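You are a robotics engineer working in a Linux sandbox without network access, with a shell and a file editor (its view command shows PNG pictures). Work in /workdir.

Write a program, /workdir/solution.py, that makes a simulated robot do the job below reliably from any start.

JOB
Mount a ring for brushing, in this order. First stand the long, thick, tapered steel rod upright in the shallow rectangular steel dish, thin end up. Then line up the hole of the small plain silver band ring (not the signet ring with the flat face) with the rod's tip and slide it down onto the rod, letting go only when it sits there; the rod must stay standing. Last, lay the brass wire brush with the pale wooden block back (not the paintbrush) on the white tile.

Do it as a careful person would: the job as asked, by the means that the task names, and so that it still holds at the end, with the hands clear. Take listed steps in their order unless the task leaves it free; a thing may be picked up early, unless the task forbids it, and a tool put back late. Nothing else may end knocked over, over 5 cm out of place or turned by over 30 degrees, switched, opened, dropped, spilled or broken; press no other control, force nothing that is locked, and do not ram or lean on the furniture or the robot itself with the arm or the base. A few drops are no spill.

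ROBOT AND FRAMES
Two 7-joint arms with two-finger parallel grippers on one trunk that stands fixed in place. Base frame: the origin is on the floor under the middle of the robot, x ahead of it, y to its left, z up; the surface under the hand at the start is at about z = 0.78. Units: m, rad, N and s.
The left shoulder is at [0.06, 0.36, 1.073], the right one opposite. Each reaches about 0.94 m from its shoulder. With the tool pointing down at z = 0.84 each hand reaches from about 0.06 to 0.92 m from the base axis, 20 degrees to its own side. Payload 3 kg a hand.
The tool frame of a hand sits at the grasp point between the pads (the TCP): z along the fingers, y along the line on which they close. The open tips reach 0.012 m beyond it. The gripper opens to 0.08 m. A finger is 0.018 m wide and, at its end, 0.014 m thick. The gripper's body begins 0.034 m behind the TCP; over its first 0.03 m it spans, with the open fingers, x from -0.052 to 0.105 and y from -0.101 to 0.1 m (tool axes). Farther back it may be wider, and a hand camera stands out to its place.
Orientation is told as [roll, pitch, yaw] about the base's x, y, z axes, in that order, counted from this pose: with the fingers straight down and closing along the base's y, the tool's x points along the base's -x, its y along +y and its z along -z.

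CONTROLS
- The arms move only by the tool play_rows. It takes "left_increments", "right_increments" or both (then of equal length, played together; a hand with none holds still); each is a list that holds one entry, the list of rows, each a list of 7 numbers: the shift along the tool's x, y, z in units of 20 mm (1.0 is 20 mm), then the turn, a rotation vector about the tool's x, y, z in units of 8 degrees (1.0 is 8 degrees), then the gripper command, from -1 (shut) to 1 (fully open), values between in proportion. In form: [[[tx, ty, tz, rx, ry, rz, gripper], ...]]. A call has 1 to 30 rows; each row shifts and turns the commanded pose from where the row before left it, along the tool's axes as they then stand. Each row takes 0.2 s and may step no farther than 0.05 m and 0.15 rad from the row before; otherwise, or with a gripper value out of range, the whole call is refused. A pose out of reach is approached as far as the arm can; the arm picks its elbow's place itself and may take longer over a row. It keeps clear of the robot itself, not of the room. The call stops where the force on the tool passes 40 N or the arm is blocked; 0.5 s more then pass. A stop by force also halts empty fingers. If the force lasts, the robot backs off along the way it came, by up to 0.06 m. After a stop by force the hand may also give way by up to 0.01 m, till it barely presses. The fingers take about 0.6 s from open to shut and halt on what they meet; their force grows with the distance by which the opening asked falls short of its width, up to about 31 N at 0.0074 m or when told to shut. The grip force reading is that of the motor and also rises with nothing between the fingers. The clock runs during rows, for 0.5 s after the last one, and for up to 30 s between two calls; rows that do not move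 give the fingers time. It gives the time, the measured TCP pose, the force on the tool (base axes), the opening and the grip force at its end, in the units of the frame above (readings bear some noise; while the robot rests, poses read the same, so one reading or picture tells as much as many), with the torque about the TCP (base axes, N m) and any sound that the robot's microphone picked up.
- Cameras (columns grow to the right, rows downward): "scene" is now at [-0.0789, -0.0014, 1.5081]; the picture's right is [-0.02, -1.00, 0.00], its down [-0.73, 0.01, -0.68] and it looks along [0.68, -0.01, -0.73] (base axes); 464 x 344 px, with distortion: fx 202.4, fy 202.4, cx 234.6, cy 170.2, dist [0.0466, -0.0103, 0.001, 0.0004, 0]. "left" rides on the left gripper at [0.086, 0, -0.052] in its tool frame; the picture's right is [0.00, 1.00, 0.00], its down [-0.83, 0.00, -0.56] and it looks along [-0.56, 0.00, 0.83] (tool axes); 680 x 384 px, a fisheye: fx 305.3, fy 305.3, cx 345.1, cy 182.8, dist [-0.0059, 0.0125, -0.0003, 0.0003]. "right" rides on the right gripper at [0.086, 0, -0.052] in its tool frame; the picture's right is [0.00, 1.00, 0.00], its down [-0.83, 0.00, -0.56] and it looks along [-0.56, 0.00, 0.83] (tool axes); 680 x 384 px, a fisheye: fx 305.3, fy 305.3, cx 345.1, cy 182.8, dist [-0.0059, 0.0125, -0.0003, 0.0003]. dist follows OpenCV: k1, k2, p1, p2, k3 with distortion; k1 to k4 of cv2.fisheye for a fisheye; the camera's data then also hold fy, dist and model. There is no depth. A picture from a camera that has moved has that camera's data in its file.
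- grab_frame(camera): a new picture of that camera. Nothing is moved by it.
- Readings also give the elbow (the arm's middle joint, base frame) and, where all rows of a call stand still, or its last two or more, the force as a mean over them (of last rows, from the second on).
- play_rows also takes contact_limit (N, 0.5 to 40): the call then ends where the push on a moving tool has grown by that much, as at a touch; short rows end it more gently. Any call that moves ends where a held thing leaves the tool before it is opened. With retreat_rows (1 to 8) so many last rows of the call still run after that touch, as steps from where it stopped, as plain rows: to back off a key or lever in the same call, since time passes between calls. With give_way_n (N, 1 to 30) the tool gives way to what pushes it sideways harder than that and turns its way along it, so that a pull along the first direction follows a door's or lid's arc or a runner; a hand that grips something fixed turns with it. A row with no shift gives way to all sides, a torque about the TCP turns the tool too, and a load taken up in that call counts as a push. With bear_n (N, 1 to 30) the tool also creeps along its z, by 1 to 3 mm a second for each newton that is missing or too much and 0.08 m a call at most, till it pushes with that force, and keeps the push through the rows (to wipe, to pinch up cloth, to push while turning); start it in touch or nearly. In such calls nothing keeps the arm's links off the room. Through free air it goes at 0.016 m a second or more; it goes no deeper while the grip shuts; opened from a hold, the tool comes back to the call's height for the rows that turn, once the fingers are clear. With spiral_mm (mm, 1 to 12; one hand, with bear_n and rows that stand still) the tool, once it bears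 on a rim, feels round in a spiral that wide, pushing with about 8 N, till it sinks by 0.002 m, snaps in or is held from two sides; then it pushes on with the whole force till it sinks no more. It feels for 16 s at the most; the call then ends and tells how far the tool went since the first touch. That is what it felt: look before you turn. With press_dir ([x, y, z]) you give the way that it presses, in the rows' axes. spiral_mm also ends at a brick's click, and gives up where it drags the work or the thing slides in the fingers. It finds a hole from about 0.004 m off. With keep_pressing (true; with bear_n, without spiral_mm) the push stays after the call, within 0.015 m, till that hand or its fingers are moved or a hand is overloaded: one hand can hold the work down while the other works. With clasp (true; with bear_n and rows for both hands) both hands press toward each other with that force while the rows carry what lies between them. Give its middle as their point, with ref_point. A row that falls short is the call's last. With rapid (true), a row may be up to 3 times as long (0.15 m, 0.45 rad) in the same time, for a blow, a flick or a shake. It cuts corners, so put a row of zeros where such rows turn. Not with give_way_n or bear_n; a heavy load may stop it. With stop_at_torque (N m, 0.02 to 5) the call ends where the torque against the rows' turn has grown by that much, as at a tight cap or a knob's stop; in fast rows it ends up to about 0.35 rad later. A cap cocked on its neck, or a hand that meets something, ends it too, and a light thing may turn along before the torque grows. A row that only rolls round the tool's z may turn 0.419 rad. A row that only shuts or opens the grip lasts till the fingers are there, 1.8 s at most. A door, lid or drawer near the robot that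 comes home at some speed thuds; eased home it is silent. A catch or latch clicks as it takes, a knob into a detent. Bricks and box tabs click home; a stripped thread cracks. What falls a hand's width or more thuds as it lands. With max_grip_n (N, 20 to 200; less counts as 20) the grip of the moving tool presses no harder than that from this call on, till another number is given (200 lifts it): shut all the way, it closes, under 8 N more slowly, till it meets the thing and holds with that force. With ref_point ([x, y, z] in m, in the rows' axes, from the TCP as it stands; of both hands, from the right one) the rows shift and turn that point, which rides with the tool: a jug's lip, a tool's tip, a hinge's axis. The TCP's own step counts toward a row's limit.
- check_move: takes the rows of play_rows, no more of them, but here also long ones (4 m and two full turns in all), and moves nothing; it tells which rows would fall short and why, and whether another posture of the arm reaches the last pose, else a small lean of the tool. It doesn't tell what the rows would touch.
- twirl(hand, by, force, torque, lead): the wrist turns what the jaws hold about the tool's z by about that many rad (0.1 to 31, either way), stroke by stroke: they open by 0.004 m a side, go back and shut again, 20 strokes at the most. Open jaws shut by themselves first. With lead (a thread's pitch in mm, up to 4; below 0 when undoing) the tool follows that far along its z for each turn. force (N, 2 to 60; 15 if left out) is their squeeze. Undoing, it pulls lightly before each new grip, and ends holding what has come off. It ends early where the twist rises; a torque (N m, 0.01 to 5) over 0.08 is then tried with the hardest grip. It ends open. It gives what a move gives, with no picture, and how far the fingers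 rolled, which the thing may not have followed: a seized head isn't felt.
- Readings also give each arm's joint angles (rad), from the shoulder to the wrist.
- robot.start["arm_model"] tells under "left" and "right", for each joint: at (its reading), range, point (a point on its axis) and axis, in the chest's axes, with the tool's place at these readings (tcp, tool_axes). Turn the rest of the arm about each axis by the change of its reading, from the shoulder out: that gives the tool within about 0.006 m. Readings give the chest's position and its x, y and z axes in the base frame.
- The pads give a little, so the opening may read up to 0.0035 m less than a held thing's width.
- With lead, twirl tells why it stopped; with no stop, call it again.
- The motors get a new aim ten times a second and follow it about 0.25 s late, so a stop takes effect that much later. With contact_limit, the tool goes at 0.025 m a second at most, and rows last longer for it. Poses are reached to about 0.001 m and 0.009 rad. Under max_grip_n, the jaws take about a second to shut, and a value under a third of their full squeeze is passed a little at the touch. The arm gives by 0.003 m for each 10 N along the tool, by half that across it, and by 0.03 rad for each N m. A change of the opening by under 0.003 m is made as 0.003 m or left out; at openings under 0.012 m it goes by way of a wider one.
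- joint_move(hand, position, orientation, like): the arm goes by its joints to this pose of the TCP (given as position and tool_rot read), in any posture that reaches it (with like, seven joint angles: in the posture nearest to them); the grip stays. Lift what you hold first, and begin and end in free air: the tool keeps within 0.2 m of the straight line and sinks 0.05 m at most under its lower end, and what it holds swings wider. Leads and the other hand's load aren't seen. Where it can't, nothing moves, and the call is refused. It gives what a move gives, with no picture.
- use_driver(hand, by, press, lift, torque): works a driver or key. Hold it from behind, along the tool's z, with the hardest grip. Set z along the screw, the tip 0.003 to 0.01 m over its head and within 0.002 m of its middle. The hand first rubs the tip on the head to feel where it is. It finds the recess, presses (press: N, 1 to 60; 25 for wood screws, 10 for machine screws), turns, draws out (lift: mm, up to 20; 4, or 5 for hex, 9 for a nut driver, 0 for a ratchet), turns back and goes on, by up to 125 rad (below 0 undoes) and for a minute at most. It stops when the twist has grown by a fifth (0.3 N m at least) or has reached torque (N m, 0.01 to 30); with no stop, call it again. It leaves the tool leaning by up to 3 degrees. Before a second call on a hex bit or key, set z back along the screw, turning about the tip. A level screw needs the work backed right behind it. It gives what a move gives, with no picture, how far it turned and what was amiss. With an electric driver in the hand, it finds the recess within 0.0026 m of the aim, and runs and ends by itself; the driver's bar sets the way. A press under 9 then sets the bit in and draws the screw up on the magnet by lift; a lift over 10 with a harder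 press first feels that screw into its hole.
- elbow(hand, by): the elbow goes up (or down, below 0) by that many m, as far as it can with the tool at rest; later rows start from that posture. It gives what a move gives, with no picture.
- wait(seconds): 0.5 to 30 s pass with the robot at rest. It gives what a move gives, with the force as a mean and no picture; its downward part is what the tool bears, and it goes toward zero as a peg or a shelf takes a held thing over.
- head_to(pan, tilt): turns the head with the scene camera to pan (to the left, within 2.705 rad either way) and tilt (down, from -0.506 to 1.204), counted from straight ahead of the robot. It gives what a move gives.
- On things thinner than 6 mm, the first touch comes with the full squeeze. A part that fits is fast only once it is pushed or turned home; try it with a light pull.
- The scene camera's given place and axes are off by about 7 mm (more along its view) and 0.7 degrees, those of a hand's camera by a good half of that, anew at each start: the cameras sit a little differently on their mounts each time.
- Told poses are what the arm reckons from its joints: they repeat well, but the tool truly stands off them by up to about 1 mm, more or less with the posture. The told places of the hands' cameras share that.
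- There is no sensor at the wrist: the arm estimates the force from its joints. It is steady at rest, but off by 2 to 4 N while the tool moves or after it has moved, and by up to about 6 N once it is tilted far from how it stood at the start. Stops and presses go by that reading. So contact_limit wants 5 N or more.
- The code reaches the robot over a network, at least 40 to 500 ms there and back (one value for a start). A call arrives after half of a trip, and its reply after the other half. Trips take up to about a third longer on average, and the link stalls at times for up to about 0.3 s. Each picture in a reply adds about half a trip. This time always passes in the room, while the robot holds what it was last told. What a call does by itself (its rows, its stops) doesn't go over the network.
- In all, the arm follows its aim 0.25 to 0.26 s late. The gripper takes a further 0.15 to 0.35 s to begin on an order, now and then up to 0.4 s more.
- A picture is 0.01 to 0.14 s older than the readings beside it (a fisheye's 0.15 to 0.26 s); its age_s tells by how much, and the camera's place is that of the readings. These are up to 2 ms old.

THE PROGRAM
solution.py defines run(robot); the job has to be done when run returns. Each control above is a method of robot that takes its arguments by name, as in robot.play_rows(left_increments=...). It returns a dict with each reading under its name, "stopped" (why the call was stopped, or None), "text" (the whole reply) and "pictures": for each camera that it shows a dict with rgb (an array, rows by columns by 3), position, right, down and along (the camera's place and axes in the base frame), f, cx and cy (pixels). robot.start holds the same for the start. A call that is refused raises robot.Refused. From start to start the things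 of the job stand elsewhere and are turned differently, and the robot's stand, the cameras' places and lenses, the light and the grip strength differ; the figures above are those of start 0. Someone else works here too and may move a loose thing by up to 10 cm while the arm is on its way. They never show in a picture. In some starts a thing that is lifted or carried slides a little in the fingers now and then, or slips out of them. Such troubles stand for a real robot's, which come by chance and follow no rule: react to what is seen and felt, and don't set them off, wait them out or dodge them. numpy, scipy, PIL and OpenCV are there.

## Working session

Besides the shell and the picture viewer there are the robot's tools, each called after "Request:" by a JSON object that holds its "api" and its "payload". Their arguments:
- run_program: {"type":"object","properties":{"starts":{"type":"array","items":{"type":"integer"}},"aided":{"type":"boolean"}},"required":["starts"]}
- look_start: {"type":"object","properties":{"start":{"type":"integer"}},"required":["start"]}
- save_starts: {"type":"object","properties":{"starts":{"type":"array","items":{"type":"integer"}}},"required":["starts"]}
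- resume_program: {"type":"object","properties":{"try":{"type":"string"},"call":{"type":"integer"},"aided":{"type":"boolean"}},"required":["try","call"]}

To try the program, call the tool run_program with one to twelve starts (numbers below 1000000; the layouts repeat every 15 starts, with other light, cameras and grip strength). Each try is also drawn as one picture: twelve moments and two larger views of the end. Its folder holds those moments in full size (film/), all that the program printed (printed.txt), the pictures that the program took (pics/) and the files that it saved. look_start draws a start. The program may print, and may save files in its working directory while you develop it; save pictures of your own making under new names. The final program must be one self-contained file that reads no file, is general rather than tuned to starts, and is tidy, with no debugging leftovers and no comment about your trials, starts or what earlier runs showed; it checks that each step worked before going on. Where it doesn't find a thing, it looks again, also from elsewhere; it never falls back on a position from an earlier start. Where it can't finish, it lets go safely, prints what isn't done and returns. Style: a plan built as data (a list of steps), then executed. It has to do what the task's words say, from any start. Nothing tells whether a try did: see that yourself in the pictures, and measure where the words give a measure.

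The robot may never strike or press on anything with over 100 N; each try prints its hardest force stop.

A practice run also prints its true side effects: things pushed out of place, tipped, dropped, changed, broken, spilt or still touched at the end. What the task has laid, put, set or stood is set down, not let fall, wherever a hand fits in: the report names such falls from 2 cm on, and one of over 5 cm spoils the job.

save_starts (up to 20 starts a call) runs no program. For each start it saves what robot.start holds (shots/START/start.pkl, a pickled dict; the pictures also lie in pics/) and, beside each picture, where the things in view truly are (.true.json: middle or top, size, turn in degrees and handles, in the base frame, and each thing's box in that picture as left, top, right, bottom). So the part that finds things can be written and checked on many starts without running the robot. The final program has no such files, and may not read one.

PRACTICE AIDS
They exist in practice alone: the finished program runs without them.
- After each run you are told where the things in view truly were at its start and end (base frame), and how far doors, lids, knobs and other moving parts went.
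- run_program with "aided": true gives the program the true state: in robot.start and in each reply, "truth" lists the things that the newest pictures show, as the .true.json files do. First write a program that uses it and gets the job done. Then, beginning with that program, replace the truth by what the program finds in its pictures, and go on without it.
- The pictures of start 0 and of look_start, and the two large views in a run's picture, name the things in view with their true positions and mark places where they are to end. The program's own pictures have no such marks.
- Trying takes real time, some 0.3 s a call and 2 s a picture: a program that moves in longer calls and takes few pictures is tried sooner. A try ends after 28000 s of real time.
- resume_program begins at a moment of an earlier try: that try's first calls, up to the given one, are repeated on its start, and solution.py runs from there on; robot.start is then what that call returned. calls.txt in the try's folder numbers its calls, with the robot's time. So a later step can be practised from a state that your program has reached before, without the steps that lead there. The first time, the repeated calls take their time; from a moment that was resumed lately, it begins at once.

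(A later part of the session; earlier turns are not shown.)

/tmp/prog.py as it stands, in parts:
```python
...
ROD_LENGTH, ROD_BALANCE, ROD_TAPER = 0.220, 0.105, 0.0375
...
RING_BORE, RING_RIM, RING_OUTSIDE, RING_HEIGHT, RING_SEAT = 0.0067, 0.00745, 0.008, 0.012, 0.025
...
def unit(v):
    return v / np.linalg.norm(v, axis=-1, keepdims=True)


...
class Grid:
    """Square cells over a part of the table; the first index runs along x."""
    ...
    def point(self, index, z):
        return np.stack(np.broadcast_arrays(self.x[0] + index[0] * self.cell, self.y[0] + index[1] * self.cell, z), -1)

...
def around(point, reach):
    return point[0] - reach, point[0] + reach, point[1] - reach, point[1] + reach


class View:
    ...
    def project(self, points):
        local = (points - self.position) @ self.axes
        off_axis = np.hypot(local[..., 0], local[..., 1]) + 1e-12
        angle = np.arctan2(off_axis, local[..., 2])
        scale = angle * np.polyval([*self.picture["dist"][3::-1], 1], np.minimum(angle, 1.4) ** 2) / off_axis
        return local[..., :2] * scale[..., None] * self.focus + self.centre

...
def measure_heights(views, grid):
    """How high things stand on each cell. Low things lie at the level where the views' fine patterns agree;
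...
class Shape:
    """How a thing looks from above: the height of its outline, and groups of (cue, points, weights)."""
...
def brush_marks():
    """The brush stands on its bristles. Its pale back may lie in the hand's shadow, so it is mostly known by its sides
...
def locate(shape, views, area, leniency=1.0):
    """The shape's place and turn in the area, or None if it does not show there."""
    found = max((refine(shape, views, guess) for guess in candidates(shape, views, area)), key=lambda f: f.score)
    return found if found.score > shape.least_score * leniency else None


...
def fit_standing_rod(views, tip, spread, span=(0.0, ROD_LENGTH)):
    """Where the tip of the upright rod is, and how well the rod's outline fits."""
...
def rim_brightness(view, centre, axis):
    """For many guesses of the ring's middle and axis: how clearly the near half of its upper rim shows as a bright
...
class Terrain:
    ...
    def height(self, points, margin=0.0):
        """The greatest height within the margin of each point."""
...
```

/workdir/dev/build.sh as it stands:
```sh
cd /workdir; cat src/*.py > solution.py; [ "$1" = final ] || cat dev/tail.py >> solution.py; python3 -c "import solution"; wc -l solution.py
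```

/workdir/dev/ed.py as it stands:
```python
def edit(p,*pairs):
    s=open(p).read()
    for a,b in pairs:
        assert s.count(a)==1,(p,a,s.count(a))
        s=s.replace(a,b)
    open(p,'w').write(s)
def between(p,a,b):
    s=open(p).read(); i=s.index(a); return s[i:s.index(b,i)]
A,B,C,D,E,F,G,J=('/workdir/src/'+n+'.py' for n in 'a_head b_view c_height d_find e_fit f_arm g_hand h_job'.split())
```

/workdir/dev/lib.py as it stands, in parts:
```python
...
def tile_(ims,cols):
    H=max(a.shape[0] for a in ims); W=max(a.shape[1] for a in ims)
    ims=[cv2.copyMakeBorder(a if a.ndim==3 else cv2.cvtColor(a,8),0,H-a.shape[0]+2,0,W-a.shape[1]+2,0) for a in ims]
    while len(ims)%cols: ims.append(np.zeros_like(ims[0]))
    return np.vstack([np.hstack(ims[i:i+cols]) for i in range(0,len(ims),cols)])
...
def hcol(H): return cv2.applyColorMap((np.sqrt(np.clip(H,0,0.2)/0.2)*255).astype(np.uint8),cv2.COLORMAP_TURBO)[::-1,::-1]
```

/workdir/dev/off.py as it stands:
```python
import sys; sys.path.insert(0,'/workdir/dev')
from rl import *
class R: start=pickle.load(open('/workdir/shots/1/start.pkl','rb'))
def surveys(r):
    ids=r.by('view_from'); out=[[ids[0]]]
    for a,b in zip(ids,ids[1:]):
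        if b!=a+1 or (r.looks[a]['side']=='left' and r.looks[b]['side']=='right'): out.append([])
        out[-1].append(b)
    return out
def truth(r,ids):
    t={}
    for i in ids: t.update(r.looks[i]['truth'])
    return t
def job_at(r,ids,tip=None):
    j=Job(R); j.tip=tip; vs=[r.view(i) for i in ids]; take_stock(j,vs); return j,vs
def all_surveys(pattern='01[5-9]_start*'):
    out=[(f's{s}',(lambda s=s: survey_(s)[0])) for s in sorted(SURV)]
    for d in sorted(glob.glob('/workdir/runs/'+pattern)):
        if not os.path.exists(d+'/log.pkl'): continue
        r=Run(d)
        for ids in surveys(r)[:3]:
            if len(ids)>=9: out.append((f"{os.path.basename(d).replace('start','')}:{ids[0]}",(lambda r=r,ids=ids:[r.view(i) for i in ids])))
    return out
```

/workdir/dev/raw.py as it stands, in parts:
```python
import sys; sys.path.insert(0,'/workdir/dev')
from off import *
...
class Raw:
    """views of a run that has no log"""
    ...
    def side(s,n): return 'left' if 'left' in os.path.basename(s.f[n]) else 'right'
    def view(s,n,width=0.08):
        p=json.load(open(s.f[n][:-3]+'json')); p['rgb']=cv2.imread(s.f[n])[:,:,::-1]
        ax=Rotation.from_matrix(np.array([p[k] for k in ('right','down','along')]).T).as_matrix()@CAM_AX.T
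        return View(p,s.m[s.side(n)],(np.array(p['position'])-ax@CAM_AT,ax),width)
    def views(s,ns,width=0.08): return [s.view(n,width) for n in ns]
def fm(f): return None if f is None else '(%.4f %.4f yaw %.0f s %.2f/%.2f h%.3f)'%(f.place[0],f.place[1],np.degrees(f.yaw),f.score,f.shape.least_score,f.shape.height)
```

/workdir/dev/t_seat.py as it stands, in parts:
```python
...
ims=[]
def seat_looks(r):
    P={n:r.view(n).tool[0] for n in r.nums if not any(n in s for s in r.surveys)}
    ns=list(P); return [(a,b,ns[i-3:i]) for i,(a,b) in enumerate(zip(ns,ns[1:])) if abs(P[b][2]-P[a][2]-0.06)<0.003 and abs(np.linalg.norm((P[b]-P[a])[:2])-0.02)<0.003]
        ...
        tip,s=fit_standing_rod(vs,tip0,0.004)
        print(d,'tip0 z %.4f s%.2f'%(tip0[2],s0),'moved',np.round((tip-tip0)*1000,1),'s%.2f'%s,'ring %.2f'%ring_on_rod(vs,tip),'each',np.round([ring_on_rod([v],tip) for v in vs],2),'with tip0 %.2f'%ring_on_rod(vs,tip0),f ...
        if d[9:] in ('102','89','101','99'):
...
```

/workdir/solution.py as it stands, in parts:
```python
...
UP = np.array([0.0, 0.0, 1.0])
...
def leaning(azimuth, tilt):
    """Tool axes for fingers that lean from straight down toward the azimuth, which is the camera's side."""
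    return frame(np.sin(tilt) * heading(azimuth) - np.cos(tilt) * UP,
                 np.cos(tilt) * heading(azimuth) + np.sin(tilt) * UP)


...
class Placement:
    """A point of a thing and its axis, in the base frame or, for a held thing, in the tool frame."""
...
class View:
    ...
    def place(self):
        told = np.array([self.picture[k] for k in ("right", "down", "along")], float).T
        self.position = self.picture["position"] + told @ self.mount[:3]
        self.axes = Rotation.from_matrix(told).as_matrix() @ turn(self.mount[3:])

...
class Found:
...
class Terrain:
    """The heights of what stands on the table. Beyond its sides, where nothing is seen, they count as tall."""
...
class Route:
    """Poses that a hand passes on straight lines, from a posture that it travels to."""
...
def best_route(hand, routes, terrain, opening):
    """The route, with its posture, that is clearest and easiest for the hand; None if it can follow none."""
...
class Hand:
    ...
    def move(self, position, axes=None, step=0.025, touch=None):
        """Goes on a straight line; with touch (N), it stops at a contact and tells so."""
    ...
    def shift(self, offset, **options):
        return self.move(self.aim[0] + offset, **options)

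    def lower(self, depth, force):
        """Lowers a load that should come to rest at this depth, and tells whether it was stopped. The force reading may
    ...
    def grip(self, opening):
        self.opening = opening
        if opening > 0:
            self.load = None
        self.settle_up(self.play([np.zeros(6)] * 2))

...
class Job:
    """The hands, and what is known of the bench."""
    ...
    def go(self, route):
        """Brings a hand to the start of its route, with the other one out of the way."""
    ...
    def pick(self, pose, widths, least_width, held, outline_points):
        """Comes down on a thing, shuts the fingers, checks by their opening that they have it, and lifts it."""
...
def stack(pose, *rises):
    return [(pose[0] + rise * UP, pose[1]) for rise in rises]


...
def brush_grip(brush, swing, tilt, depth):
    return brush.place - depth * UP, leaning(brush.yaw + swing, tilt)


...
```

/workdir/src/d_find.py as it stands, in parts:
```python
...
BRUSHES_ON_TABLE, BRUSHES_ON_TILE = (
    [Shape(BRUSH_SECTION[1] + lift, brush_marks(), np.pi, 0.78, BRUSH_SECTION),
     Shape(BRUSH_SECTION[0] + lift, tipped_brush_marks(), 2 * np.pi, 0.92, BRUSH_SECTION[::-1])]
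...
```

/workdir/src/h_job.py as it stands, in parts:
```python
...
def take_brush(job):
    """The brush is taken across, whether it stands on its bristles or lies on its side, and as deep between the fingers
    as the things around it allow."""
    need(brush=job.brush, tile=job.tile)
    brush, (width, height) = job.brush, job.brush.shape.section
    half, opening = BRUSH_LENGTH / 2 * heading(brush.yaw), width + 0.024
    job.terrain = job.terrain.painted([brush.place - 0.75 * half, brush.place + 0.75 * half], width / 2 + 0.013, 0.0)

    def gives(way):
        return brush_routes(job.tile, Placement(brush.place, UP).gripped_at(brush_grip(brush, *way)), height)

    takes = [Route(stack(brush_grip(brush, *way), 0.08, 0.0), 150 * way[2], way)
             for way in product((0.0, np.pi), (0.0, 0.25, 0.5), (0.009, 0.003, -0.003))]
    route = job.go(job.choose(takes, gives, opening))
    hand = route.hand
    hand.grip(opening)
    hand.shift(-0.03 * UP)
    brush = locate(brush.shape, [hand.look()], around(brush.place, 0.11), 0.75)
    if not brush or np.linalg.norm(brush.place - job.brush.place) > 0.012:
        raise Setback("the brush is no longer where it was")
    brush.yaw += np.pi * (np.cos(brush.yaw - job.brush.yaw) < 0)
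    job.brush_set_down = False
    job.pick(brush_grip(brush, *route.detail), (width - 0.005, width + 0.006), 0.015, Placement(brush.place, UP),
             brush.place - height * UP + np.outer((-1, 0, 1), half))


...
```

View /tmp/a.png

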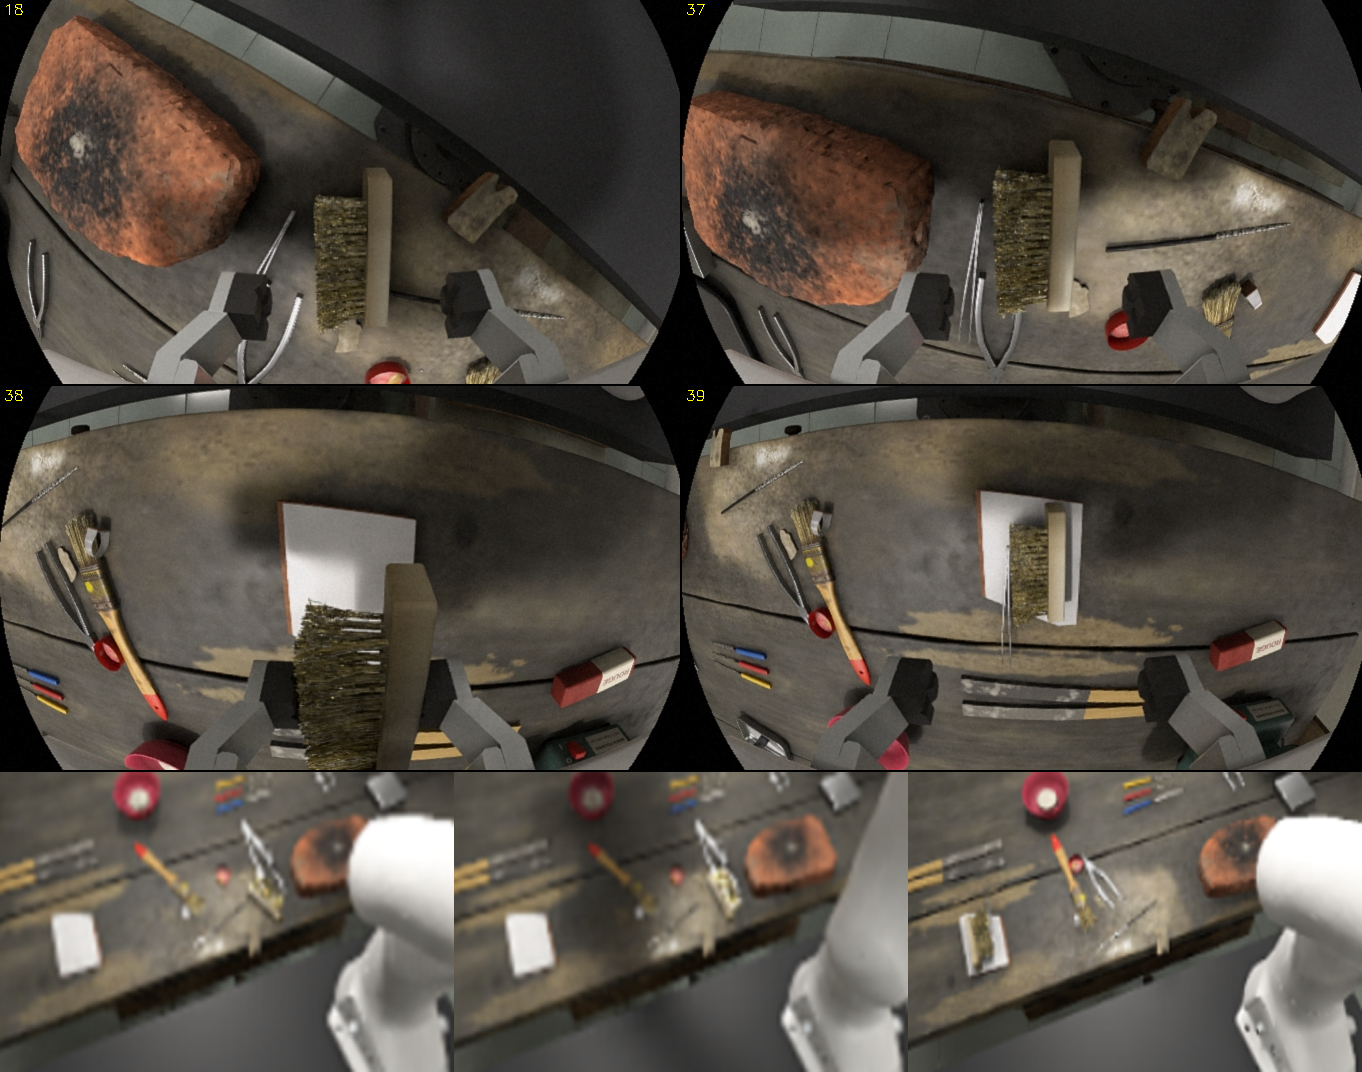

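```bash
cd /workdir && grep -h "look.*lay_brush" runs/*/log.txt | grep -o " w 0.0[0-3][0-9]*" | sort | uniq -c; tail -2 runs/017_start38/calls.txt; cat src/*.py > solution.py; cat >> solution.py <<'EOF'
# practice only: how well do shallow grips hold the brush on its side?
def run(robot):
    job = Job(robot); job.terrain = Terrain(np.full(Terrain.grid.shape, 0.04, np.float32))
    job.tip = np.array([0.65, -0.25, 1.004])
    hand = job.hands[1]
    def truth():
        for t in robot.grab_frame(camera=hand.side).get('truth') or []:
            if t['name'] == 'brass wire brush': return t
    hand.grip(0.06)
    job.go(best_route(hand, [Route([(np.array([0.295, 0.145, 0.93]), leaning(np.pi, 0.0))])], job.terrain, 0.06))
    for tilt, depth in ((0, -0.003), (0.5, -0.003), (0.25, -0.003), (0, 0.0), (0.25, -0.001), (0.5, -0.003), (0, -0.003)):
        t = truth(); yaw = np.radians(t['yaw']); yaw += np.pi * (np.cos(yaw) > 0)
        brush = Found(np.array([*t['centre'][:2], 0.786 + 0.022]), yaw, 1)
        pose = brush_grip(brush, 0, tilt, depth)
        try:
            hand.move(*stack(pose, 0.03)[0])
            job.pick(pose, (0.03, 0.042), 0.015, Placement(brush.place, UP), brush.place[None]); w = hand.width
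            for off in ((0, 0.05, 0), (0, -0.1, 0), (0, 0.05, 0), (0.05, 0, 0), (-0.05, 0, 0)): hand.shift(np.array(off), step=0.03)
            robot.wait(seconds=2); t2 = truth()
            print(tilt, depth, 'w', w, hand.width, 'moved', np.round(np.array(t2['centre']) - t['centre'], 4), t['tilt'], t2['tilt'], t['yaw'], t2['yaw'])
            hand.lower(0.025, 6)
        except Setback as e: print(tilt, depth, 'FAILED', e, hand.width)
        hand.grip(0.06); hand.shift(0.08 * UP)
EOF
```

```text
      1  w 0.0211
      1  w 0.0218
      3  w 0.0219
     11  w 0.022
     19  w 0.0221
      3  w 0.0222
      3  w 0.0223
      1  w 0.0361
      1  w 0.0376
409 622.6 s joint_move
410 623.5 s play_rows
```

Request:
{"api": "resume_program", "payload": {"try": "017_start38", "call": 410, "aided": true}}

```text
start 38: the program ran to its end; ended at 785 s after 101 calls; force stops 0; side effects: none; picture: runs/038_start38/film.png
truly, at the start (base frame, m): ring mandrel middle [0.66, -0.092, 0.789], turned 121.0 degrees; done dish top [0.654, -0.308, 0.784], turned -139.0 degrees; plain band ring middle [0.229, 0.219, 0.786], turned 80.0 degrees; brass wire brush middle [0.251, -0.221, 0.798], turned -175.0 degrees; white tile top [0.295, 0.143, 0.786], turned -94.0 degrees; polishing mop middle [0.52, 0.283, 0.888], turned to -0.0 degrees (shut 0.0, open 360.0); square needle file middle [0.489, -0.254, 0.783], turned -92.0 degrees; round needle file middle [0.467, -0.246, 0.783], turned -89.0 degrees; flat needle file middle [0.445, -0.238, 0.783], turned -86.0 degrees; round-nose pliers handle middle [0.464, -0.411, 0.783], turned to 0.0 degrees (shut 0.0, open 28.0); round-nose pliers middle [0.47, -0.423, 0.784], turned 6.0 degrees; flat-nose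 pliers middle [0.35, -0.228, 0.784], turned 9.0 degrees; flat-nose pliers handle middle [0.35, -0.217, 0.783], turned to 0.0 degrees (shut 0.0, open 28.0); steel dish middle [0.654, -0.308, 0.789], turned -139.0 degrees; tweezers arm middle [0.296, -0.251, 0.784], turned to 0.0 degrees (shut 0.0, open 4.0); steel tweezers middle [0.304, -0.247, 0.784], turned -1.0 degrees
truly, at the end (base frame, m): ring mandrel middle [0.655, -0.309, 0.894], turned 13.0 degrees; done dish top [0.654, -0.308, 0.784], turned -139.0 degrees; plain band ring middle [0.655, -0.309, 0.979], turned 15.0 degrees; brass wire brush middle [0.299, 0.139, 0.799], turned 2.0 degrees; white tile top [0.295, 0.143, 0.786], turned -94.0 degrees; white tile offcut middle [0.301, 0.145, 0.783], turned -90.0 degrees; coarse emery stick middle [0.428, 0.199, 0.783], turned -93.0 degrees; fine emery stick middle [0.454, 0.199, 0.783], turned -89.0 degrees; paintbrush middle [0.357, -0.038, 0.784], turned -147.0 degrees; signet ring middle [0.281, -0.058, 0.789], turned -126.0 degrees; rouge bar middle [0.37, 0.37, 0.791], turned -75.0 degrees; polishing mop middle [0.52, 0.283, 0.888], turned to -0.0 degrees (shut 0.0, open 360.0); pink plastic bowl middle [0.505, -0.015, 0.8], turned -90.0 degrees; borax cake middle [0.505, -0.015, 0.794], turned -90.0 degrees; half-round needle file middle [0.251, -0.118, 0.782], turned 110.0 degrees; polisher switch middle [0.456, 0.385, 0.809], turned to 13.0 degrees (shut 13.0, open -13.0)
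truly, parts that move: polishing mop turns from 0 (shut) to 360 (open) degrees: -0 at the start, -0 to -0 on the way, -0 at the end; round-nose pliers handle turns from 0 (shut) to 28 (open) degrees: 0 at the start, 0 to 0 on the way, 0 at the end; flat-nose pliers handle turns from 0 (shut) to 28 (open) degrees: 0 at the start, 0 to 0 on the way, 0 at the end; tweezers arm turns from 0 (shut) to 4 (open) degrees: 0 at the start, 0 to 0 on the way, 0 at the end; scale tare button slides from 0 (shut) to 2 (open) mm: -0 at the start, -0 to -0 on the way, -0 at the end; bath lid turns from 0 (shut) to 105 (open) degrees: -0 at the start, -0 to -0 on the way, -0 at the end; polisher switch turns from 13 (shut) to -13 (open) degrees: 13 at the start, 13 to 13 on the way, 13 at the end; catch drawer slides from 0 (shut) to 270 (open) mm: 0 at the start, 0 to 0 on the way, 0 at the end
0 -0.003 w 0.0352 0.0352 moved [0.    0.    0.026] 93 91 3.0 3.0
0.5 -0.003 w 0.0354 0.0354 moved [0.001 0.001 0.026] 93 92 3.0 3.0
0.25 -0.003 w 0.0354 0.0354 moved [0.    0.001 0.025] 93 92 3.0 3.0
0 0.0 FAILED the thing slipped out of the fingers 0.0
0.25 -0.001 FAILED the thing slipped out of the fingers 0.0
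0.5 -0.003 w 0.0354 0.0354 moved [0.001 0.    0.022] 93 91 2.0 2.0
0 -0.003 w 0.0352 0.0352 moved [0.    0.    0.021] 93 90 2.0 2.0
```

```bash
cd /workdir && cat > /tmp/e.py <<'EOF'
import sys; sys.path.insert(0,'/workdir/dev')
from ed import *
edit(J,('''    """The brush is taken across, whether it stands on its bristles or lies on its side, and as deep between the fingers
    as the things around it allow."""
''','''    """The brush is taken across, whether it stands on its bristles or lies on its side. The fingertips stay above flat
    things that may lie against it."""
'''),
("(0.009, 0.003, -0.003))]","(0.009, 0.003, -0.003)) if height - way[2] > 0.024]"),
("(width - 0.005, width + 0.006)","(width - 0.005, width + 0.0012)"))
edit(D,("brush_marks(), np.pi, 0.78,","brush_marks(), np.pi, 0.74,"))
EOF
dev/py /tmp/e.py; cat > /tmp/t.py <<'EOF'
import sys; sys.path.insert(0,'/workdir/dev')
from raw import *
r=Run('037_start103'); ims=[]
for ids in surveys(r):
    vs=[r.view(i) for i in ids]; H=Terrain(measure_heights(vs,Terrain.grid)); p=np.array([0.33,0.15,0.82])
    print([fm(locate(Shape(h,brush_marks(),np.pi,0.1),vs,around(p,0.03))) for h in (0.036,0.039,0.042,0.044)])
    g=Grid(around(p,0.11),0.0005); h=H.height(g.point(np.indices(g.shape),0)); ims.append(hcol(h).copy()); print(h.max())
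cv2.imwrite('/tmp/a.png',tile_(ims,3))
EOF
dev/py /tmp/t.py
```

```text
['(0.3385 0.1507 yaw 3 s 0.48/0.10 h0.036)', '(0.3384 0.1511 yaw 3 s 0.63/0.10 h0.039)', '(0.3379 0.1504 yaw 3 s 0.74/0.10 h0.042)', '(0.3381 0.1501 yaw 3 s 0.69/0.10 h0.044)']
0.042
['(0.3385 0.1510 yaw 2 s 0.56/0.10 h0.036)', '(0.3379 0.1511 yaw 3 s 0.72/0.10 h0.039)', '(0.3381 0.1506 yaw 4 s 0.82/0.10 h0.042)', '(0.3378 0.1503 yaw 3 s 0.76/0.10 h0.044)']
0.17
['(0.3387 0.1505 yaw 3 s 0.53/0.10 h0.036)', '(0.3380 0.1510 yaw 3 s 0.68/0.10 h0.039)', '(0.3377 0.1506 yaw 4 s 0.80/0.10 h0.042)', '(0.3378 0.1504 yaw 3 s 0.75/0.10 h0.044)']
0.042
```

View /tmp/a.png

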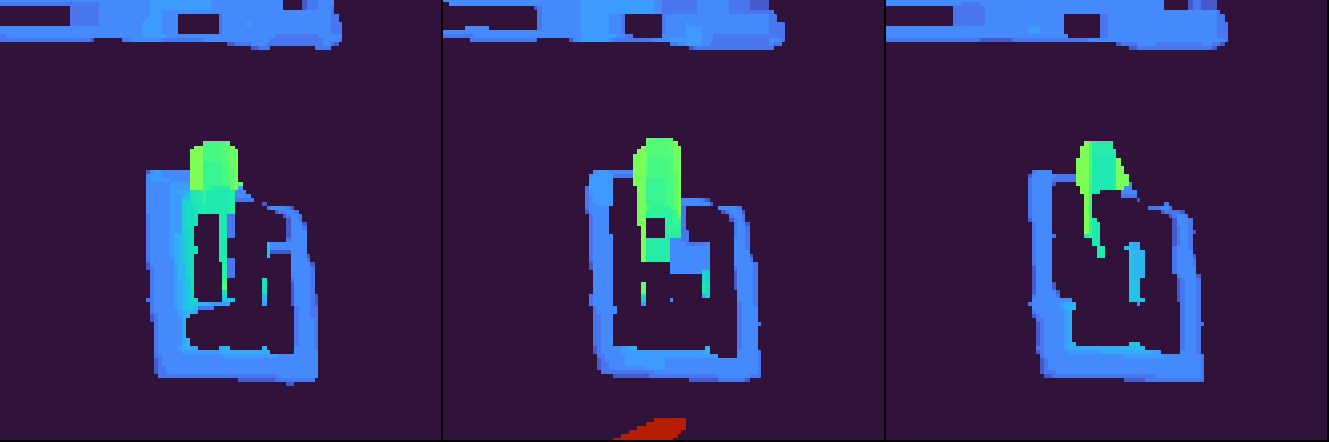

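```bash
cd /workdir && sh dev/build.sh final && awk 'length>120{print FILENAME": "FNR}' solution.py; python3 - <<'EOF'
import ast,re
s=open('/workdir/solution.py').read(); t=ast.parse(s)
names=set()
for n in ast.walk(t):
    if isinstance(n,(ast.FunctionDef,ast.ClassDef)): names.add(n.name)
for n in t.body:
    if isinstance(n,ast.Assign):
        for x in ast.walk(n):
            if isinstance(x,ast.Name) and isinstance(x.ctx,ast.Store): names.add(x.id)
print('unused:',[n for n in names if len(re.findall(r'\b'+n+r'\b',s))<2])
print([l for l in s.splitlines() if 'print(' in l or 'open(' in l or 'truth' in l])
EOF
sed -n '/^def take_brush/,/^# ---.* the plan/p' solution.py; md5sum solution.py; cp solution.py /tmp/final_039.py
```

```text
1547 solution.py
unused: []
['        print(f"Could not {step.what}: {trouble}")', '        print("Not done:", step.what)']
def take_brush(job):
    """The brush is taken across, whether it stands on its bristles or lies on its side. The fingertips stay above flat
    things that may lie against it."""
    need(brush=job.brush, tile=job.tile)
    brush, (width, height) = job.brush, job.brush.shape.section
    half, opening = BRUSH_LENGTH / 2 * heading(brush.yaw), width + 0.024
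    job.terrain = job.terrain.painted([brush.place - 0.75 * half, brush.place + 0.75 * half], width / 2 + 0.013, 0.0)

    def gives(way):
        return brush_routes(job.tile, Placement(brush.place, UP).gripped_at(brush_grip(brush, *way)), height)

    takes = [Route(stack(brush_grip(brush, *way), 0.08, 0.0), 150 * way[2], way)
             for way in product((0.0, np.pi), (0.0, 0.25, 0.5), (0.009, 0.003, -0.003)) if height - way[2] > 0.024]
    route = job.go(job.choose(takes, gives, opening))
    hand = route.hand
    hand.grip(opening)
    hand.shift(-0.03 * UP)
    brush = locate(brush.shape, [hand.look()], around(brush.place, 0.11), 0.75)
    if not brush or np.linalg.norm(brush.place - job.brush.place) > 0.012:
        raise Setback("the brush is no longer where it was")
    brush.yaw += np.pi * (np.cos(brush.yaw - job.brush.yaw) < 0)
    job.brush_set_down = False
    job.pick(brush_grip(brush, *route.detail), (width - 0.005, width + 0.0012), 0.015, Placement(brush.place, UP),
             brush.place - height * UP + np.outer((-1, 0, 1), half))


def lay_brush(job):
    hand, (width, height) = job.route.hand, job.brush.shape.section
    for _ in range(3):
        route = job.go(best_route(hand, brush_routes(job.tile, job.held, height), job.obstacles, 0.05))
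        tile = locate(job.tile_shape, [hand.look()], around(job.tile.place, 0.12), 0.75)
        need(tile=tile)
        if np.linalg.norm(tile.place - job.tile.place) < 0.006:
            break
        job.tile = tile
    hand.move(*stack(route.poses[1], 0.03)[0])
    if not hand.lower(0.03, 6):
        raise Setback("the brush found no floor")
    hand.grip(width + 0.035)
    hand.shift(0.12 * UP)
    job.brush_set_down = True
    job.brush = locate_any(BRUSHES_ON_TILE, [hand.look()], around(job.tile.place, 0.05), 0.9)
    if not brush_lies(job):
        raise Setback("the brush is not lying on the tile")


# ---------------------------------------------------------------- the plan
bba099846596e7e3cb89c8670023292a  solution.py
```

Request:
{"api": "run_program", "payload": {"starts": [104,105,106,107,108]}}

```text
start 104: the program ran to its end; ended at 416 s after 297 calls; force stops 0; side effects: none; picture: runs/039_start104/film.png
truly, at the start (base frame, m): ring mandrel middle [0.662, -0.148, 0.789], turned 93.0 degrees; done dish top [0.559, -0.266, 0.784], turned -95.0 degrees; plain band ring middle [0.258, 0.273, 0.786], turned 149.0 degrees; brass wire brush middle [0.241, -0.223, 0.798], turned -165.0 degrees; white tile top [0.295, 0.143, 0.786], turned -94.0 degrees; polishing mop middle [0.52, 0.283, 0.888], turned to -0.0 degrees (shut 0.0, open 360.0); fine emery stick middle [0.454, 0.2, 0.783], turned -89.0 degrees; steel dish middle [0.559, -0.266, 0.789], turned -95.0 degrees; coarse emery stick middle [0.428, 0.2, 0.783], turned -93.0 degrees; pink plastic bowl middle [0.505, -0.015, 0.8], turned -90.0 degrees; borax cake middle [0.505, -0.015, 0.794], turned -90.0 degrees; square needle file middle [0.489, -0.254, 0.783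], turned -92.0 degrees; round-nose pliers handle middle [0.464, -0.411, 0.783], turned to 0.0 degrees (shut 0.0, open 28.0); round needle file middle [0.467, -0.246, 0.783], turned -89.0 degrees; round-nose pliers middle [0.471, -0.423, 0.784], turned 6.0 degrees; flat needle file middle [0.445, -0.238, 0.783], turned -86.0 degrees
truly, at the end (base frame, m): ring mandrel middle [0.557, -0.264, 0.894], turned 12.0 degrees; done dish top [0.559, -0.266, 0.784], turned -95.0 degrees; plain band ring middle [0.557, -0.264, 0.979], turned 36.0 degrees; brass wire brush middle [0.299, 0.147, 0.805], turned -175.0 degrees; white tile top [0.295, 0.143, 0.786], turned -94.0 degrees; bath lid middle [0.469, -0.79, 0.908], turned to -0.0 degrees (shut 0.0, open 105.0); steel bench block middle [0.365, -0.53, 0.79], turned -82.0 degrees; scale tare button middle [0.439, -0.615, 0.799], slid to -0.0 (shut 0.0, open 0.002); bench polisher middle [0.52, 0.42, 0.859], turned -90.0 degrees; ultrasonic bath middle [0.47, -0.79, 0.842], turned -90.0 degrees; bench polisher plug middle [0.62, 0.638, 0.885], turned 0.0 degrees; soldering brick middle [0.281, -0.364, 0.798], turned -90.0 degrees; scale middle [0.525, -0.56, 0.789], turned -90.0 degrees; bath switch middle [0.41, -0.84, 0.816], turned to 13.0 degrees (shut 13.0, open -13.0); rouge bar middle [0.37, 0.37, 0.791], turned -75.0 degrees; polisher switch middle [0.455, 0.385, 0.809], turned to 13.0 degrees (shut 13.0, open -13.0)
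truly, parts that move: polishing mop turns from 0 (shut) to 360 (open) degrees: -0 at the start, -0 to -0 on the way, -0 at the end; round-nose pliers handle turns from 0 (shut) to 28 (open) degrees: 0 at the start, 0 to 0 on the way, 0 at the end; polisher switch turns from 13 (shut) to -13 (open) degrees: 13 at the start, 13 to 13 on the way, 13 at the end; flat-nose pliers handle turns from 0 (shut) to 28 (open) degrees: 0 at the start, 0 to 0 on the way, 0 at the end; tweezers arm turns from 0 (shut) to 4 (open) degrees: 0 at the start, 0 to 0 on the way, 0 at the end; scale tare button slides from 0 (shut) to 2 (open) mm: -0 at the start, -0 to -0 on the way, -0 at the end; bath lid turns from 0 (shut) to 105 (open) degrees: -0 at the start, -0 to -0 on the way, -0 at the end; catch drawer slides from 0 (shut) to 270 (open) mm: 0 at the start, 0 to 0 on the way, 0 at the end
Could not slide the ring onto the rod: the ring is not to be seen

start 105: the program ran to its end; ended at 302 s after 198 calls; force stops 0; side effects: none; picture: runs/039_start105/film.png
truly, at the start (base frame, m): ring mandrel middle [0.669, 0.069, 0.789], turned -118.0 degrees; done dish top [0.664, -0.157, 0.784], turned 144.0 degrees; plain band ring middle [0.401, 0.166, 0.786], turned 73.0 degrees; brass wire brush middle [0.241, -0.223, 0.798], turned -165.0 degrees; white tile top [0.295, 0.143, 0.786], turned -94.0 degrees; polishing mop middle [0.52, 0.283, 0.888], turned to -0.0 degrees (shut 0.0, open 360.0); square needle file middle [0.489, -0.254, 0.783], turned -92.0 degrees; round needle file middle [0.467, -0.246, 0.783], turned -89.0 degrees; flat needle file middle [0.445, -0.238, 0.783], turned -86.0 degrees; steel dish middle [0.664, -0.157,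 0.789], turned 144.0 degrees; fine emery stick middle [0.454, 0.2, 0.783], turned -89.0 degrees; coarse emery stick middle [0.428, 0.2, 0.783], turned -93.0 degrees; pink plastic bowl middle [0.505, -0.015, 0.8], turned -90.0 degrees; flat-nose pliers middle [0.35, -0.228, 0.784], turned 9.0 degrees; borax cake middle [0.505, -0.015, 0.794], turned -90.0 degrees; flat-nose pliers handle middle [0.35, -0.217, 0.783], turned to 0.0 degrees (shut 0.0, open 28.0)
truly, at the end (base frame, m): ring mandrel middle [0.662, -0.156, 0.894], turned 4.0 degrees; done dish top [0.664, -0.157, 0.784], turned 144.0 degrees; brass wire brush middle [0.299, 0.146, 0.805], turned -176.0 degrees; white tile top [0.295, 0.143, 0.786], turned -94.0 degrees; bath lid middle [0.469, -0.79, 0.908], turned to -0.0 degrees (shut 0.0, open 105.0); steel bench block middle [0.365, -0.53, 0.79], turned -82.0 degrees; scale tare button middle [0.439, -0.615, 0.799], slid to -0.0 (shut 0.0, open 0.002); bench polisher middle [0.52, 0.42, 0.859], turned -90.0 degrees; ultrasonic bath middle [0.47, -0.79, 0.842], turned -90.0 degrees; bench polisher plug middle [0.62, 0.638, 0.885], turned 0.0 degrees; soldering brick middle [0.281, -0.364, 0.798], turned -90.0 degrees; scale middle [0.525, -0.56, 0.789], turned -90.0 degrees; bath switch middle [0.41, -0.84, 0.816], turned to 13.0 degrees (shut 13.0, open -13.0); polisher switch middle [0.455, 0.385, 0.809], turned to 13.0 degrees (shut 13.0, open -13.0); rouge bar middle [0.37, 0.37, 0.791], turned -75.0 degrees; round-nose pliers middle [0.471, -0.423, 0.784], turned 6.0 degrees
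truly, parts that move: polishing mop turns from 0 (shut) to 360 (open) degrees: -0 at the start, -0 to -0 on the way, -0 at the end; flat-nose pliers handle turns from 0 (shut) to 28 (open) degrees: 0 at the start, 0 to 0 on the way, 0 at the end; round-nose pliers handle turns from 0 (shut) to 28 (open) degrees: 0 at the start, 0 to 0 on the way, 0 at the end; scale tare button slides from 0 (shut) to 2 (open) mm: -0 at the start, -0 to -0 on the way, -0 at the end; tweezers arm turns from 0 (shut) to 4 (open) degrees: 0 at the start, 0 to 0 on the way, 0 at the end; bath lid turns from 0 (shut) to 105 (open) degrees: -0 at the start, -0 to -0 on the way, -0 at the end; polisher switch turns from 13 (shut) to -13 (open) degrees: 13 at the start, 13 to 13 on the way, 13 at the end; catch drawer slides from 0 (shut) to 270 (open) mm: 0 at the start, 0 to 0 on the way, 0 at the end

start 106: the program ran to its end; ended at 346 s after 209 calls; force stops 0; side effects: none; picture: runs/039_start106/film.png
truly, at the start (base frame, m): ring mandrel middle [0.635, 0.089, 0.79], turned 87.0 degrees; done dish top [0.648, -0.292, 0.784], turned -45.0 degrees; plain band ring middle [0.324, 0.091, 0.786], turned -77.0 degrees; brass wire brush middle [0.241, -0.224, 0.798], turned -165.0 degrees; white tile top [0.295, 0.143, 0.786], turned -94.0 degrees; polishing mop middle [0.52, 0.283, 0.888], turned to -0.0 degrees (shut 0.0, open 360.0); steel dish middle [0.648, -0.292, 0.789], turned -45.0 degrees; square needle file middle [0.489, -0.254, 0.783], turned -92.0 degrees; round needle file middle [0.467, -0.246, 0.783], turned -89.0 degrees; round-nose pliers handle middle [0.464, -0.411, 0.783], turned to 0.0 degrees (shut 0.0, open 28.0); flat needle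 file middle [0.445, -0.238, 0.783], turned -86.0 degrees; round-nose pliers middle [0.47, -0.423, 0.784], turned 6.0 degrees; fine emery stick middle [0.454, 0.199, 0.783], turned -89.0 degrees; bench polisher middle [0.52, 0.42, 0.859], turned -90.0 degrees; coarse emery stick middle [0.428, 0.199, 0.783], turned -93.0 degrees; polisher switch middle [0.456, 0.385, 0.809], turned to 13.0 degrees (shut 13.0, open -13.0)
truly, at the end (base frame, m): ring mandrel middle [0.647, -0.29, 0.894], turned 51.0 degrees; done dish top [0.648, -0.292, 0.784], turned -45.0 degrees; plain band ring middle [0.647, -0.29, 0.979], turned 122.0 degrees; brass wire brush middle [0.298, 0.147, 0.805], turned -176.0 degrees; white tile top [0.295, 0.143, 0.786], turned -94.0 degrees; bath lid middle [0.469, -0.79, 0.908], turned to -0.0 degrees (shut 0.0, open 105.0); steel bench block middle [0.365, -0.53, 0.79], turned -82.0 degrees; scale tare button middle [0.439, -0.615, 0.799], slid to -0.0 (shut 0.0, open 0.002); bench polisher middle [0.52, 0.42, 0.859], turned -90.0 degrees; ultrasonic bath middle [0.47, -0.79, 0.842], turned -90.0 degrees; bench polisher plug middle [0.62, 0.637, 0.885], turned 0.0 degrees; soldering brick middle [0.281, -0.364, 0.798], turned -90.0 degrees; scale middle [0.525, -0.56, 0.789], turned -90.0 degrees; bath switch middle [0.41, -0.84, 0.816], turned to 13.0 degrees (shut 13.0, open -13.0); rouge bar middle [0.37, 0.37, 0.791], turned -75.0 degrees; polisher switch middle [0.456, 0.385, 0.809], turned to 13.0 degrees (shut 13.0, open -13.0)
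truly, parts that move: polishing mop turns from 0 (shut) to 360 (open) degrees: -0 at the start, -0 to -0 on the way, -0 at the end; round-nose pliers handle turns from 0 (shut) to 28 (open) degrees: 0 at the start, 0 to 0 on the way, 0 at the end; polisher switch turns from 13 (shut) to -13 (open) degrees: 13 at the start, 13 to 13 on the way, 13 at the end; flat-nose pliers handle turns from 0 (shut) to 28 (open) degrees: 0 at the start, 0 to 0 on the way, 0 at the end; tweezers arm turns from 0 (shut) to 4 (open) degrees: 0 at the start, 0 to 0 on the way, 0 at the end; scale tare button slides from 0 (shut) to 2 (open) mm: -0 at the start, -0 to -0 on the way, -0 at the end; bath lid turns from 0 (shut) to 105 (open) degrees: -0 at the start, -0 to -0 on the way, -0 at the end; bath switch turns from 13 (shut) to -13 (open) degrees: 13 at the start, 13 to 13 on the way, 13 at the end

start 107: the program ran to its end; ended at 386 s after 220 calls; force stops 0; side effects: none; picture: runs/039_start107/film.png
truly, at the start (base frame, m): ring mandrel middle [0.613, 0.072, 0.79], turned 4.0 degrees; done dish top [0.604, -0.184, 0.784], turned -122.0 degrees; plain band ring middle [0.472, 0.065, 0.786], turned -5.0 degrees; brass wire brush middle [0.24, -0.211, 0.798], turned 11.0 degrees; white tile top [0.295, 0.143, 0.786], turned -94.0 degrees; polishing mop middle [0.52, 0.283, 0.888], turned to -0.0 degrees (shut 0.0, open 360.0); steel dish middle [0.604, -0.184, 0.789], turned -122.0 degrees; bench polisher middle [0.52, 0.42, 0.859], turned -90.0 degrees; square needle file middle [0.489, -0.254, 0.783], turned -92.0 degrees; round-nose pliers handle middle [0.464, -0.411, 0.783], turned to 0.0 degrees (shut 0.0, open 28.0); round needle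 file middle [0.467, -0.246, 0.783], turned -89.0 degrees; round-nose pliers middle [0.47, -0.423, 0.784], turned 6.0 degrees; flat needle file middle [0.445, -0.238, 0.783], turned -86.0 degrees; polisher switch middle [0.456, 0.385, 0.809], turned to 13.0 degrees (shut 13.0, open -13.0); scale middle [0.525, -0.56, 0.789], turned -90.0 degrees; flat-nose pliers middle [0.35, -0.228, 0.784], turned 9.0 degrees
truly, at the end (base frame, m): ring mandrel middle [0.608, -0.187, 0.894], turned -127.0 degrees; done dish top [0.604, -0.184, 0.784], turned -122.0 degrees; brass wire brush middle [0.309, 0.146, 0.805], turned 4.0 degrees; white tile top [0.295, 0.143, 0.786], turned -94.0 degrees; bath lid middle [0.469, -0.79, 0.908], turned to -0.0 degrees (shut 0.0, open 105.0); steel bench block middle [0.365, -0.53, 0.79], turned -82.0 degrees; scale tare button middle [0.439, -0.615, 0.799], slid to -0.0 (shut 0.0, open 0.002); bench polisher middle [0.52, 0.42, 0.859], turned -90.0 degrees; ultrasonic bath middle [0.47, -0.79, 0.842], turned -90.0 degrees; bench polisher plug middle [0.62, 0.637, 0.885], turned 0.0 degrees; soldering brick middle [0.281, -0.364, 0.798], turned -90.0 degrees; scale middle [0.525, -0.56, 0.789], turned -90.0 degrees; bath switch middle [0.41, -0.84, 0.816], turned to 13.0 degrees (shut 13.0, open -13.0); rouge bar middle [0.37, 0.37, 0.791], turned -75.0 degrees; polisher switch middle [0.456, 0.385, 0.809], turned to 13.0 degrees (shut 13.0, open -13.0); round-nose pliers middle [0.47, -0.423, 0.784], turned 6.0 degrees
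truly, parts that move: polishing mop turns from 0 (shut) to 360 (open) degrees: -0 at the start, -0 to -0 on the way, -0 at the end; round-nose pliers handle turns from 0 (shut) to 28 (open) degrees: 0 at the start, 0 to 0 on the way, 0 at the end; polisher switch turns from 13 (shut) to -13 (open) degrees: 13 at the start, 13 to 13 on the way, 13 at the end; flat-nose pliers handle turns from 0 (shut) to 28 (open) degrees: 0 at the start, 0 to 0 on the way, 0 at the end; scale tare button slides from 0 (shut) to 2 (open) mm: -0 at the start, -0 to -0 on the way, -0 at the end; tweezers arm turns from 0 (shut) to 4 (open) degrees: 0 at the start, 0 to 0 on the way, 0 at the end; bath lid turns from 0 (shut) to 105 (open) degrees: -0 at the start, -0 to -0 on the way, -0 at the end; catch drawer slides from 0 (shut) to 270 (open) mm: 0 at the start, 0 to 0 on the way, 0 at the end

start 108: the program ran to its end; ended at 414 s after 295 calls; force stops 0; side effects: none; picture: runs/039_start108/film.png
truly, at the start (base frame, m): ring mandrel middle [0.685, 0.071, 0.789], turned -162.0 degrees; done dish top [0.623, -0.273, 0.784], turned 27.0 degrees; brass wire brush middle [0.386, -0.165, 0.798], turned 124.0 degrees; white tile top [0.295, 0.143, 0.786], turned -94.0 degrees; polishing mop middle [0.52, 0.283, 0.888], turned to -0.0 degrees (shut 0.0, open 360.0); square needle file middle [0.489, -0.254, 0.783], turned -92.0 degrees; round needle file middle [0.467, -0.246, 0.783], turned -89.0 degrees; flat needle file middle [0.445, -0.238, 0.783], turned -86.0 degrees; steel dish middle [0.623, -0.273, 0.789], turned 27.0 degrees; flat-nose pliers middle [0.35, -0.228, 0.784], turned 9.0 degrees; flat-nose pliers handle middle [0.35, -0.217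, 0.783], turned to 0.0 degrees (shut 0.0, open 28.0); bench polisher middle [0.52, 0.42, 0.859], turned -90.0 degrees; round-nose pliers handle middle [0.464, -0.411, 0.783], turned to 0.0 degrees (shut 0.0, open 28.0); pink plastic bowl middle [0.505, -0.015, 0.8], turned -90.0 degrees; borax cake middle [0.505, -0.015, 0.794], turned -90.0 degrees; round-nose pliers middle [0.47, -0.423, 0.784], turned 6.0 degrees
truly, at the end (base frame, m): ring mandrel middle [0.621, -0.272, 0.894], turned 75.0 degrees; done dish top [0.623, -0.273, 0.784], turned 27.0 degrees; plain band ring middle [0.62, -0.272, 0.979], turned -154.0 degrees; brass wire brush middle [0.296, 0.145, 0.805], turned -176.0 degrees; white tile top [0.295, 0.143, 0.786], turned -94.0 degrees; bath lid middle [0.469, -0.79, 0.908], turned to -0.0 degrees (shut 0.0, open 105.0); steel bench block middle [0.365, -0.53, 0.79], turned -82.0 degrees; scale tare button middle [0.439, -0.615, 0.799], slid to -0.0 (shut 0.0, open 0.002); bench polisher middle [0.52, 0.42, 0.859], turned -90.0 degrees; ultrasonic bath middle [0.47, -0.79, 0.842], turned -90.0 degrees; bench polisher plug middle [0.62, 0.637, 0.885], turned 0.0 degrees; soldering brick middle [0.281, -0.364, 0.798], turned -90.0 degrees; scale middle [0.525, -0.56, 0.789], turned -90.0 degrees; bath switch middle [0.41, -0.84, 0.816], turned to 13.0 degrees (shut 13.0, open -13.0); rouge bar middle [0.37, 0.37, 0.791], turned -75.0 degrees; round-nose pliers middle [0.47, -0.423, 0.784], turned 6.0 degrees
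truly, parts that move: polishing mop turns from 0 (shut) to 360 (open) degrees: -0 at the start, -0 to -0 on the way, -0 at the end; flat-nose pliers handle turns from 0 (shut) to 28 (open) degrees: 0 at the start, 0 to 0 on the way, 0 at the end; round-nose pliers handle turns from 0 (shut) to 28 (open) degrees: 0 at the start, 0 to 0 on the way, 0 at the end; polisher switch turns from 13 (shut) to -13 (open) degrees: 13 at the start, 13 to 13 on the way, 13 at the end; scale tare button slides from 0 (shut) to 2 (open) mm: -0 at the start, -0 to -0 on the way, -0 at the end; tweezers arm turns from 0 (shut) to 4 (open) degrees: 0 at the start, 0 to 0 on the way, 0 at the end; bath lid turns from 0 (shut) to 105 (open) degrees: -0 at the start, -0 to -0 on the way, -0 at the end; catch drawer slides from 0 (shut) to 270 (open) mm: 0 at the start, 0 to 0 on the way, 0 at the end
Could not slide the ring onto the rod: the ring is not sitting on the standing rod
```

```bash
cd /workdir && cat > dev/seat.py <<'EOF'
from t_seat import *
for d in sys.argv[1:]:
    r=Raw(d)
    for a,b,before in seat_looks(r)[-1:]:
        pre=r.views(before,0.0155); vs=r.views((a,b),0.045)
        back=unit((vs[1].tool[0]-vs[0].tool[0])*(1,1,0)); guess=np.append((vs[0].tool[0]-0.06*back)[:2],1.004)
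        tip0,s0=fit_standing_rod(pre,guess,0.008,(0.12,ROD_LENGTH)); tip,s=fit_standing_rod(vs,tip0,0.004)
        rim=lambda v,t: rim_brightness(v,t-np.arange(RING_SEAT-0.003,RING_SEAT+0.003,0.0004)[:,None]*UP,UP[None]).max()
        print(d,a,b,'tip0',tip0,'s%.2f'%s0,'moved',np.round((tip-tip0)*1000,1),'s%.2f'%s,'rim',np.round([rim(v,tip) for v in vs],2),'with tip0',np.round([rim(v,tip0) for v in vs],2),flush=True)
        for v,n in zip(vs,(a,b)):
            c=v.project(tip-0.015*UP).astype(int); im=cv2.resize(cv2.imread(r.f[n])[c[1]-45:c[1]+45,c[0]-42:c[0]+42],None,fx=2.6,fy=2.6,interpolation=cv2.INTER_CUBIC)
            cv2.putText(im,d,(3,14),0,0.5,(0,255,255),1); ims.append(im)
        ims.append(cv2.resize(cv2.imread(r.f[r.nums[-1]])[40:300,225:468],ims[-1].shape[1::-1]))
cv2.imwrite('/tmp/a.png',tile_(ims,6))
EOF
dev/py dev/seat.py 039_start10{4,5,6,7,8}
```

```text
039_start104 296 300 tip0 [ 0.5566 -0.2642  1.0039] s0.73 moved [-1.   0.2  2.1] s0.66 rim [0.84 0.63] with tip0 [0.8  0.66]
039_start105 189 193 tip0 [ 0.6606 -0.1571  1.0042] s0.67 moved [-0.8  0.1  1. ] s0.69 rim [0.94 0.77] with tip0 [0.91 0.79]
039_start106 203 206 tip0 [ 0.6459 -0.2889  1.0036] s0.65 moved [-0.1  0.   0.3] s0.67 rim [0.75 0.63] with tip0 [0.74 0.64]
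039_start107 217 220 tip0 [ 0.6071 -0.1886  1.0035] s0.67 moved [-1.7  0.8 10.5] s0.50 rim [0.1  0.33] with tip0 [0.06 0.37]
039_start108 204 207 tip0 [ 0.6195 -0.2729  1.0038] s0.73 moved [0.4 2.2 1.5] s0.60 rim [-0.14 -0.1 ] with tip0 [0.05 0.5 ]
```

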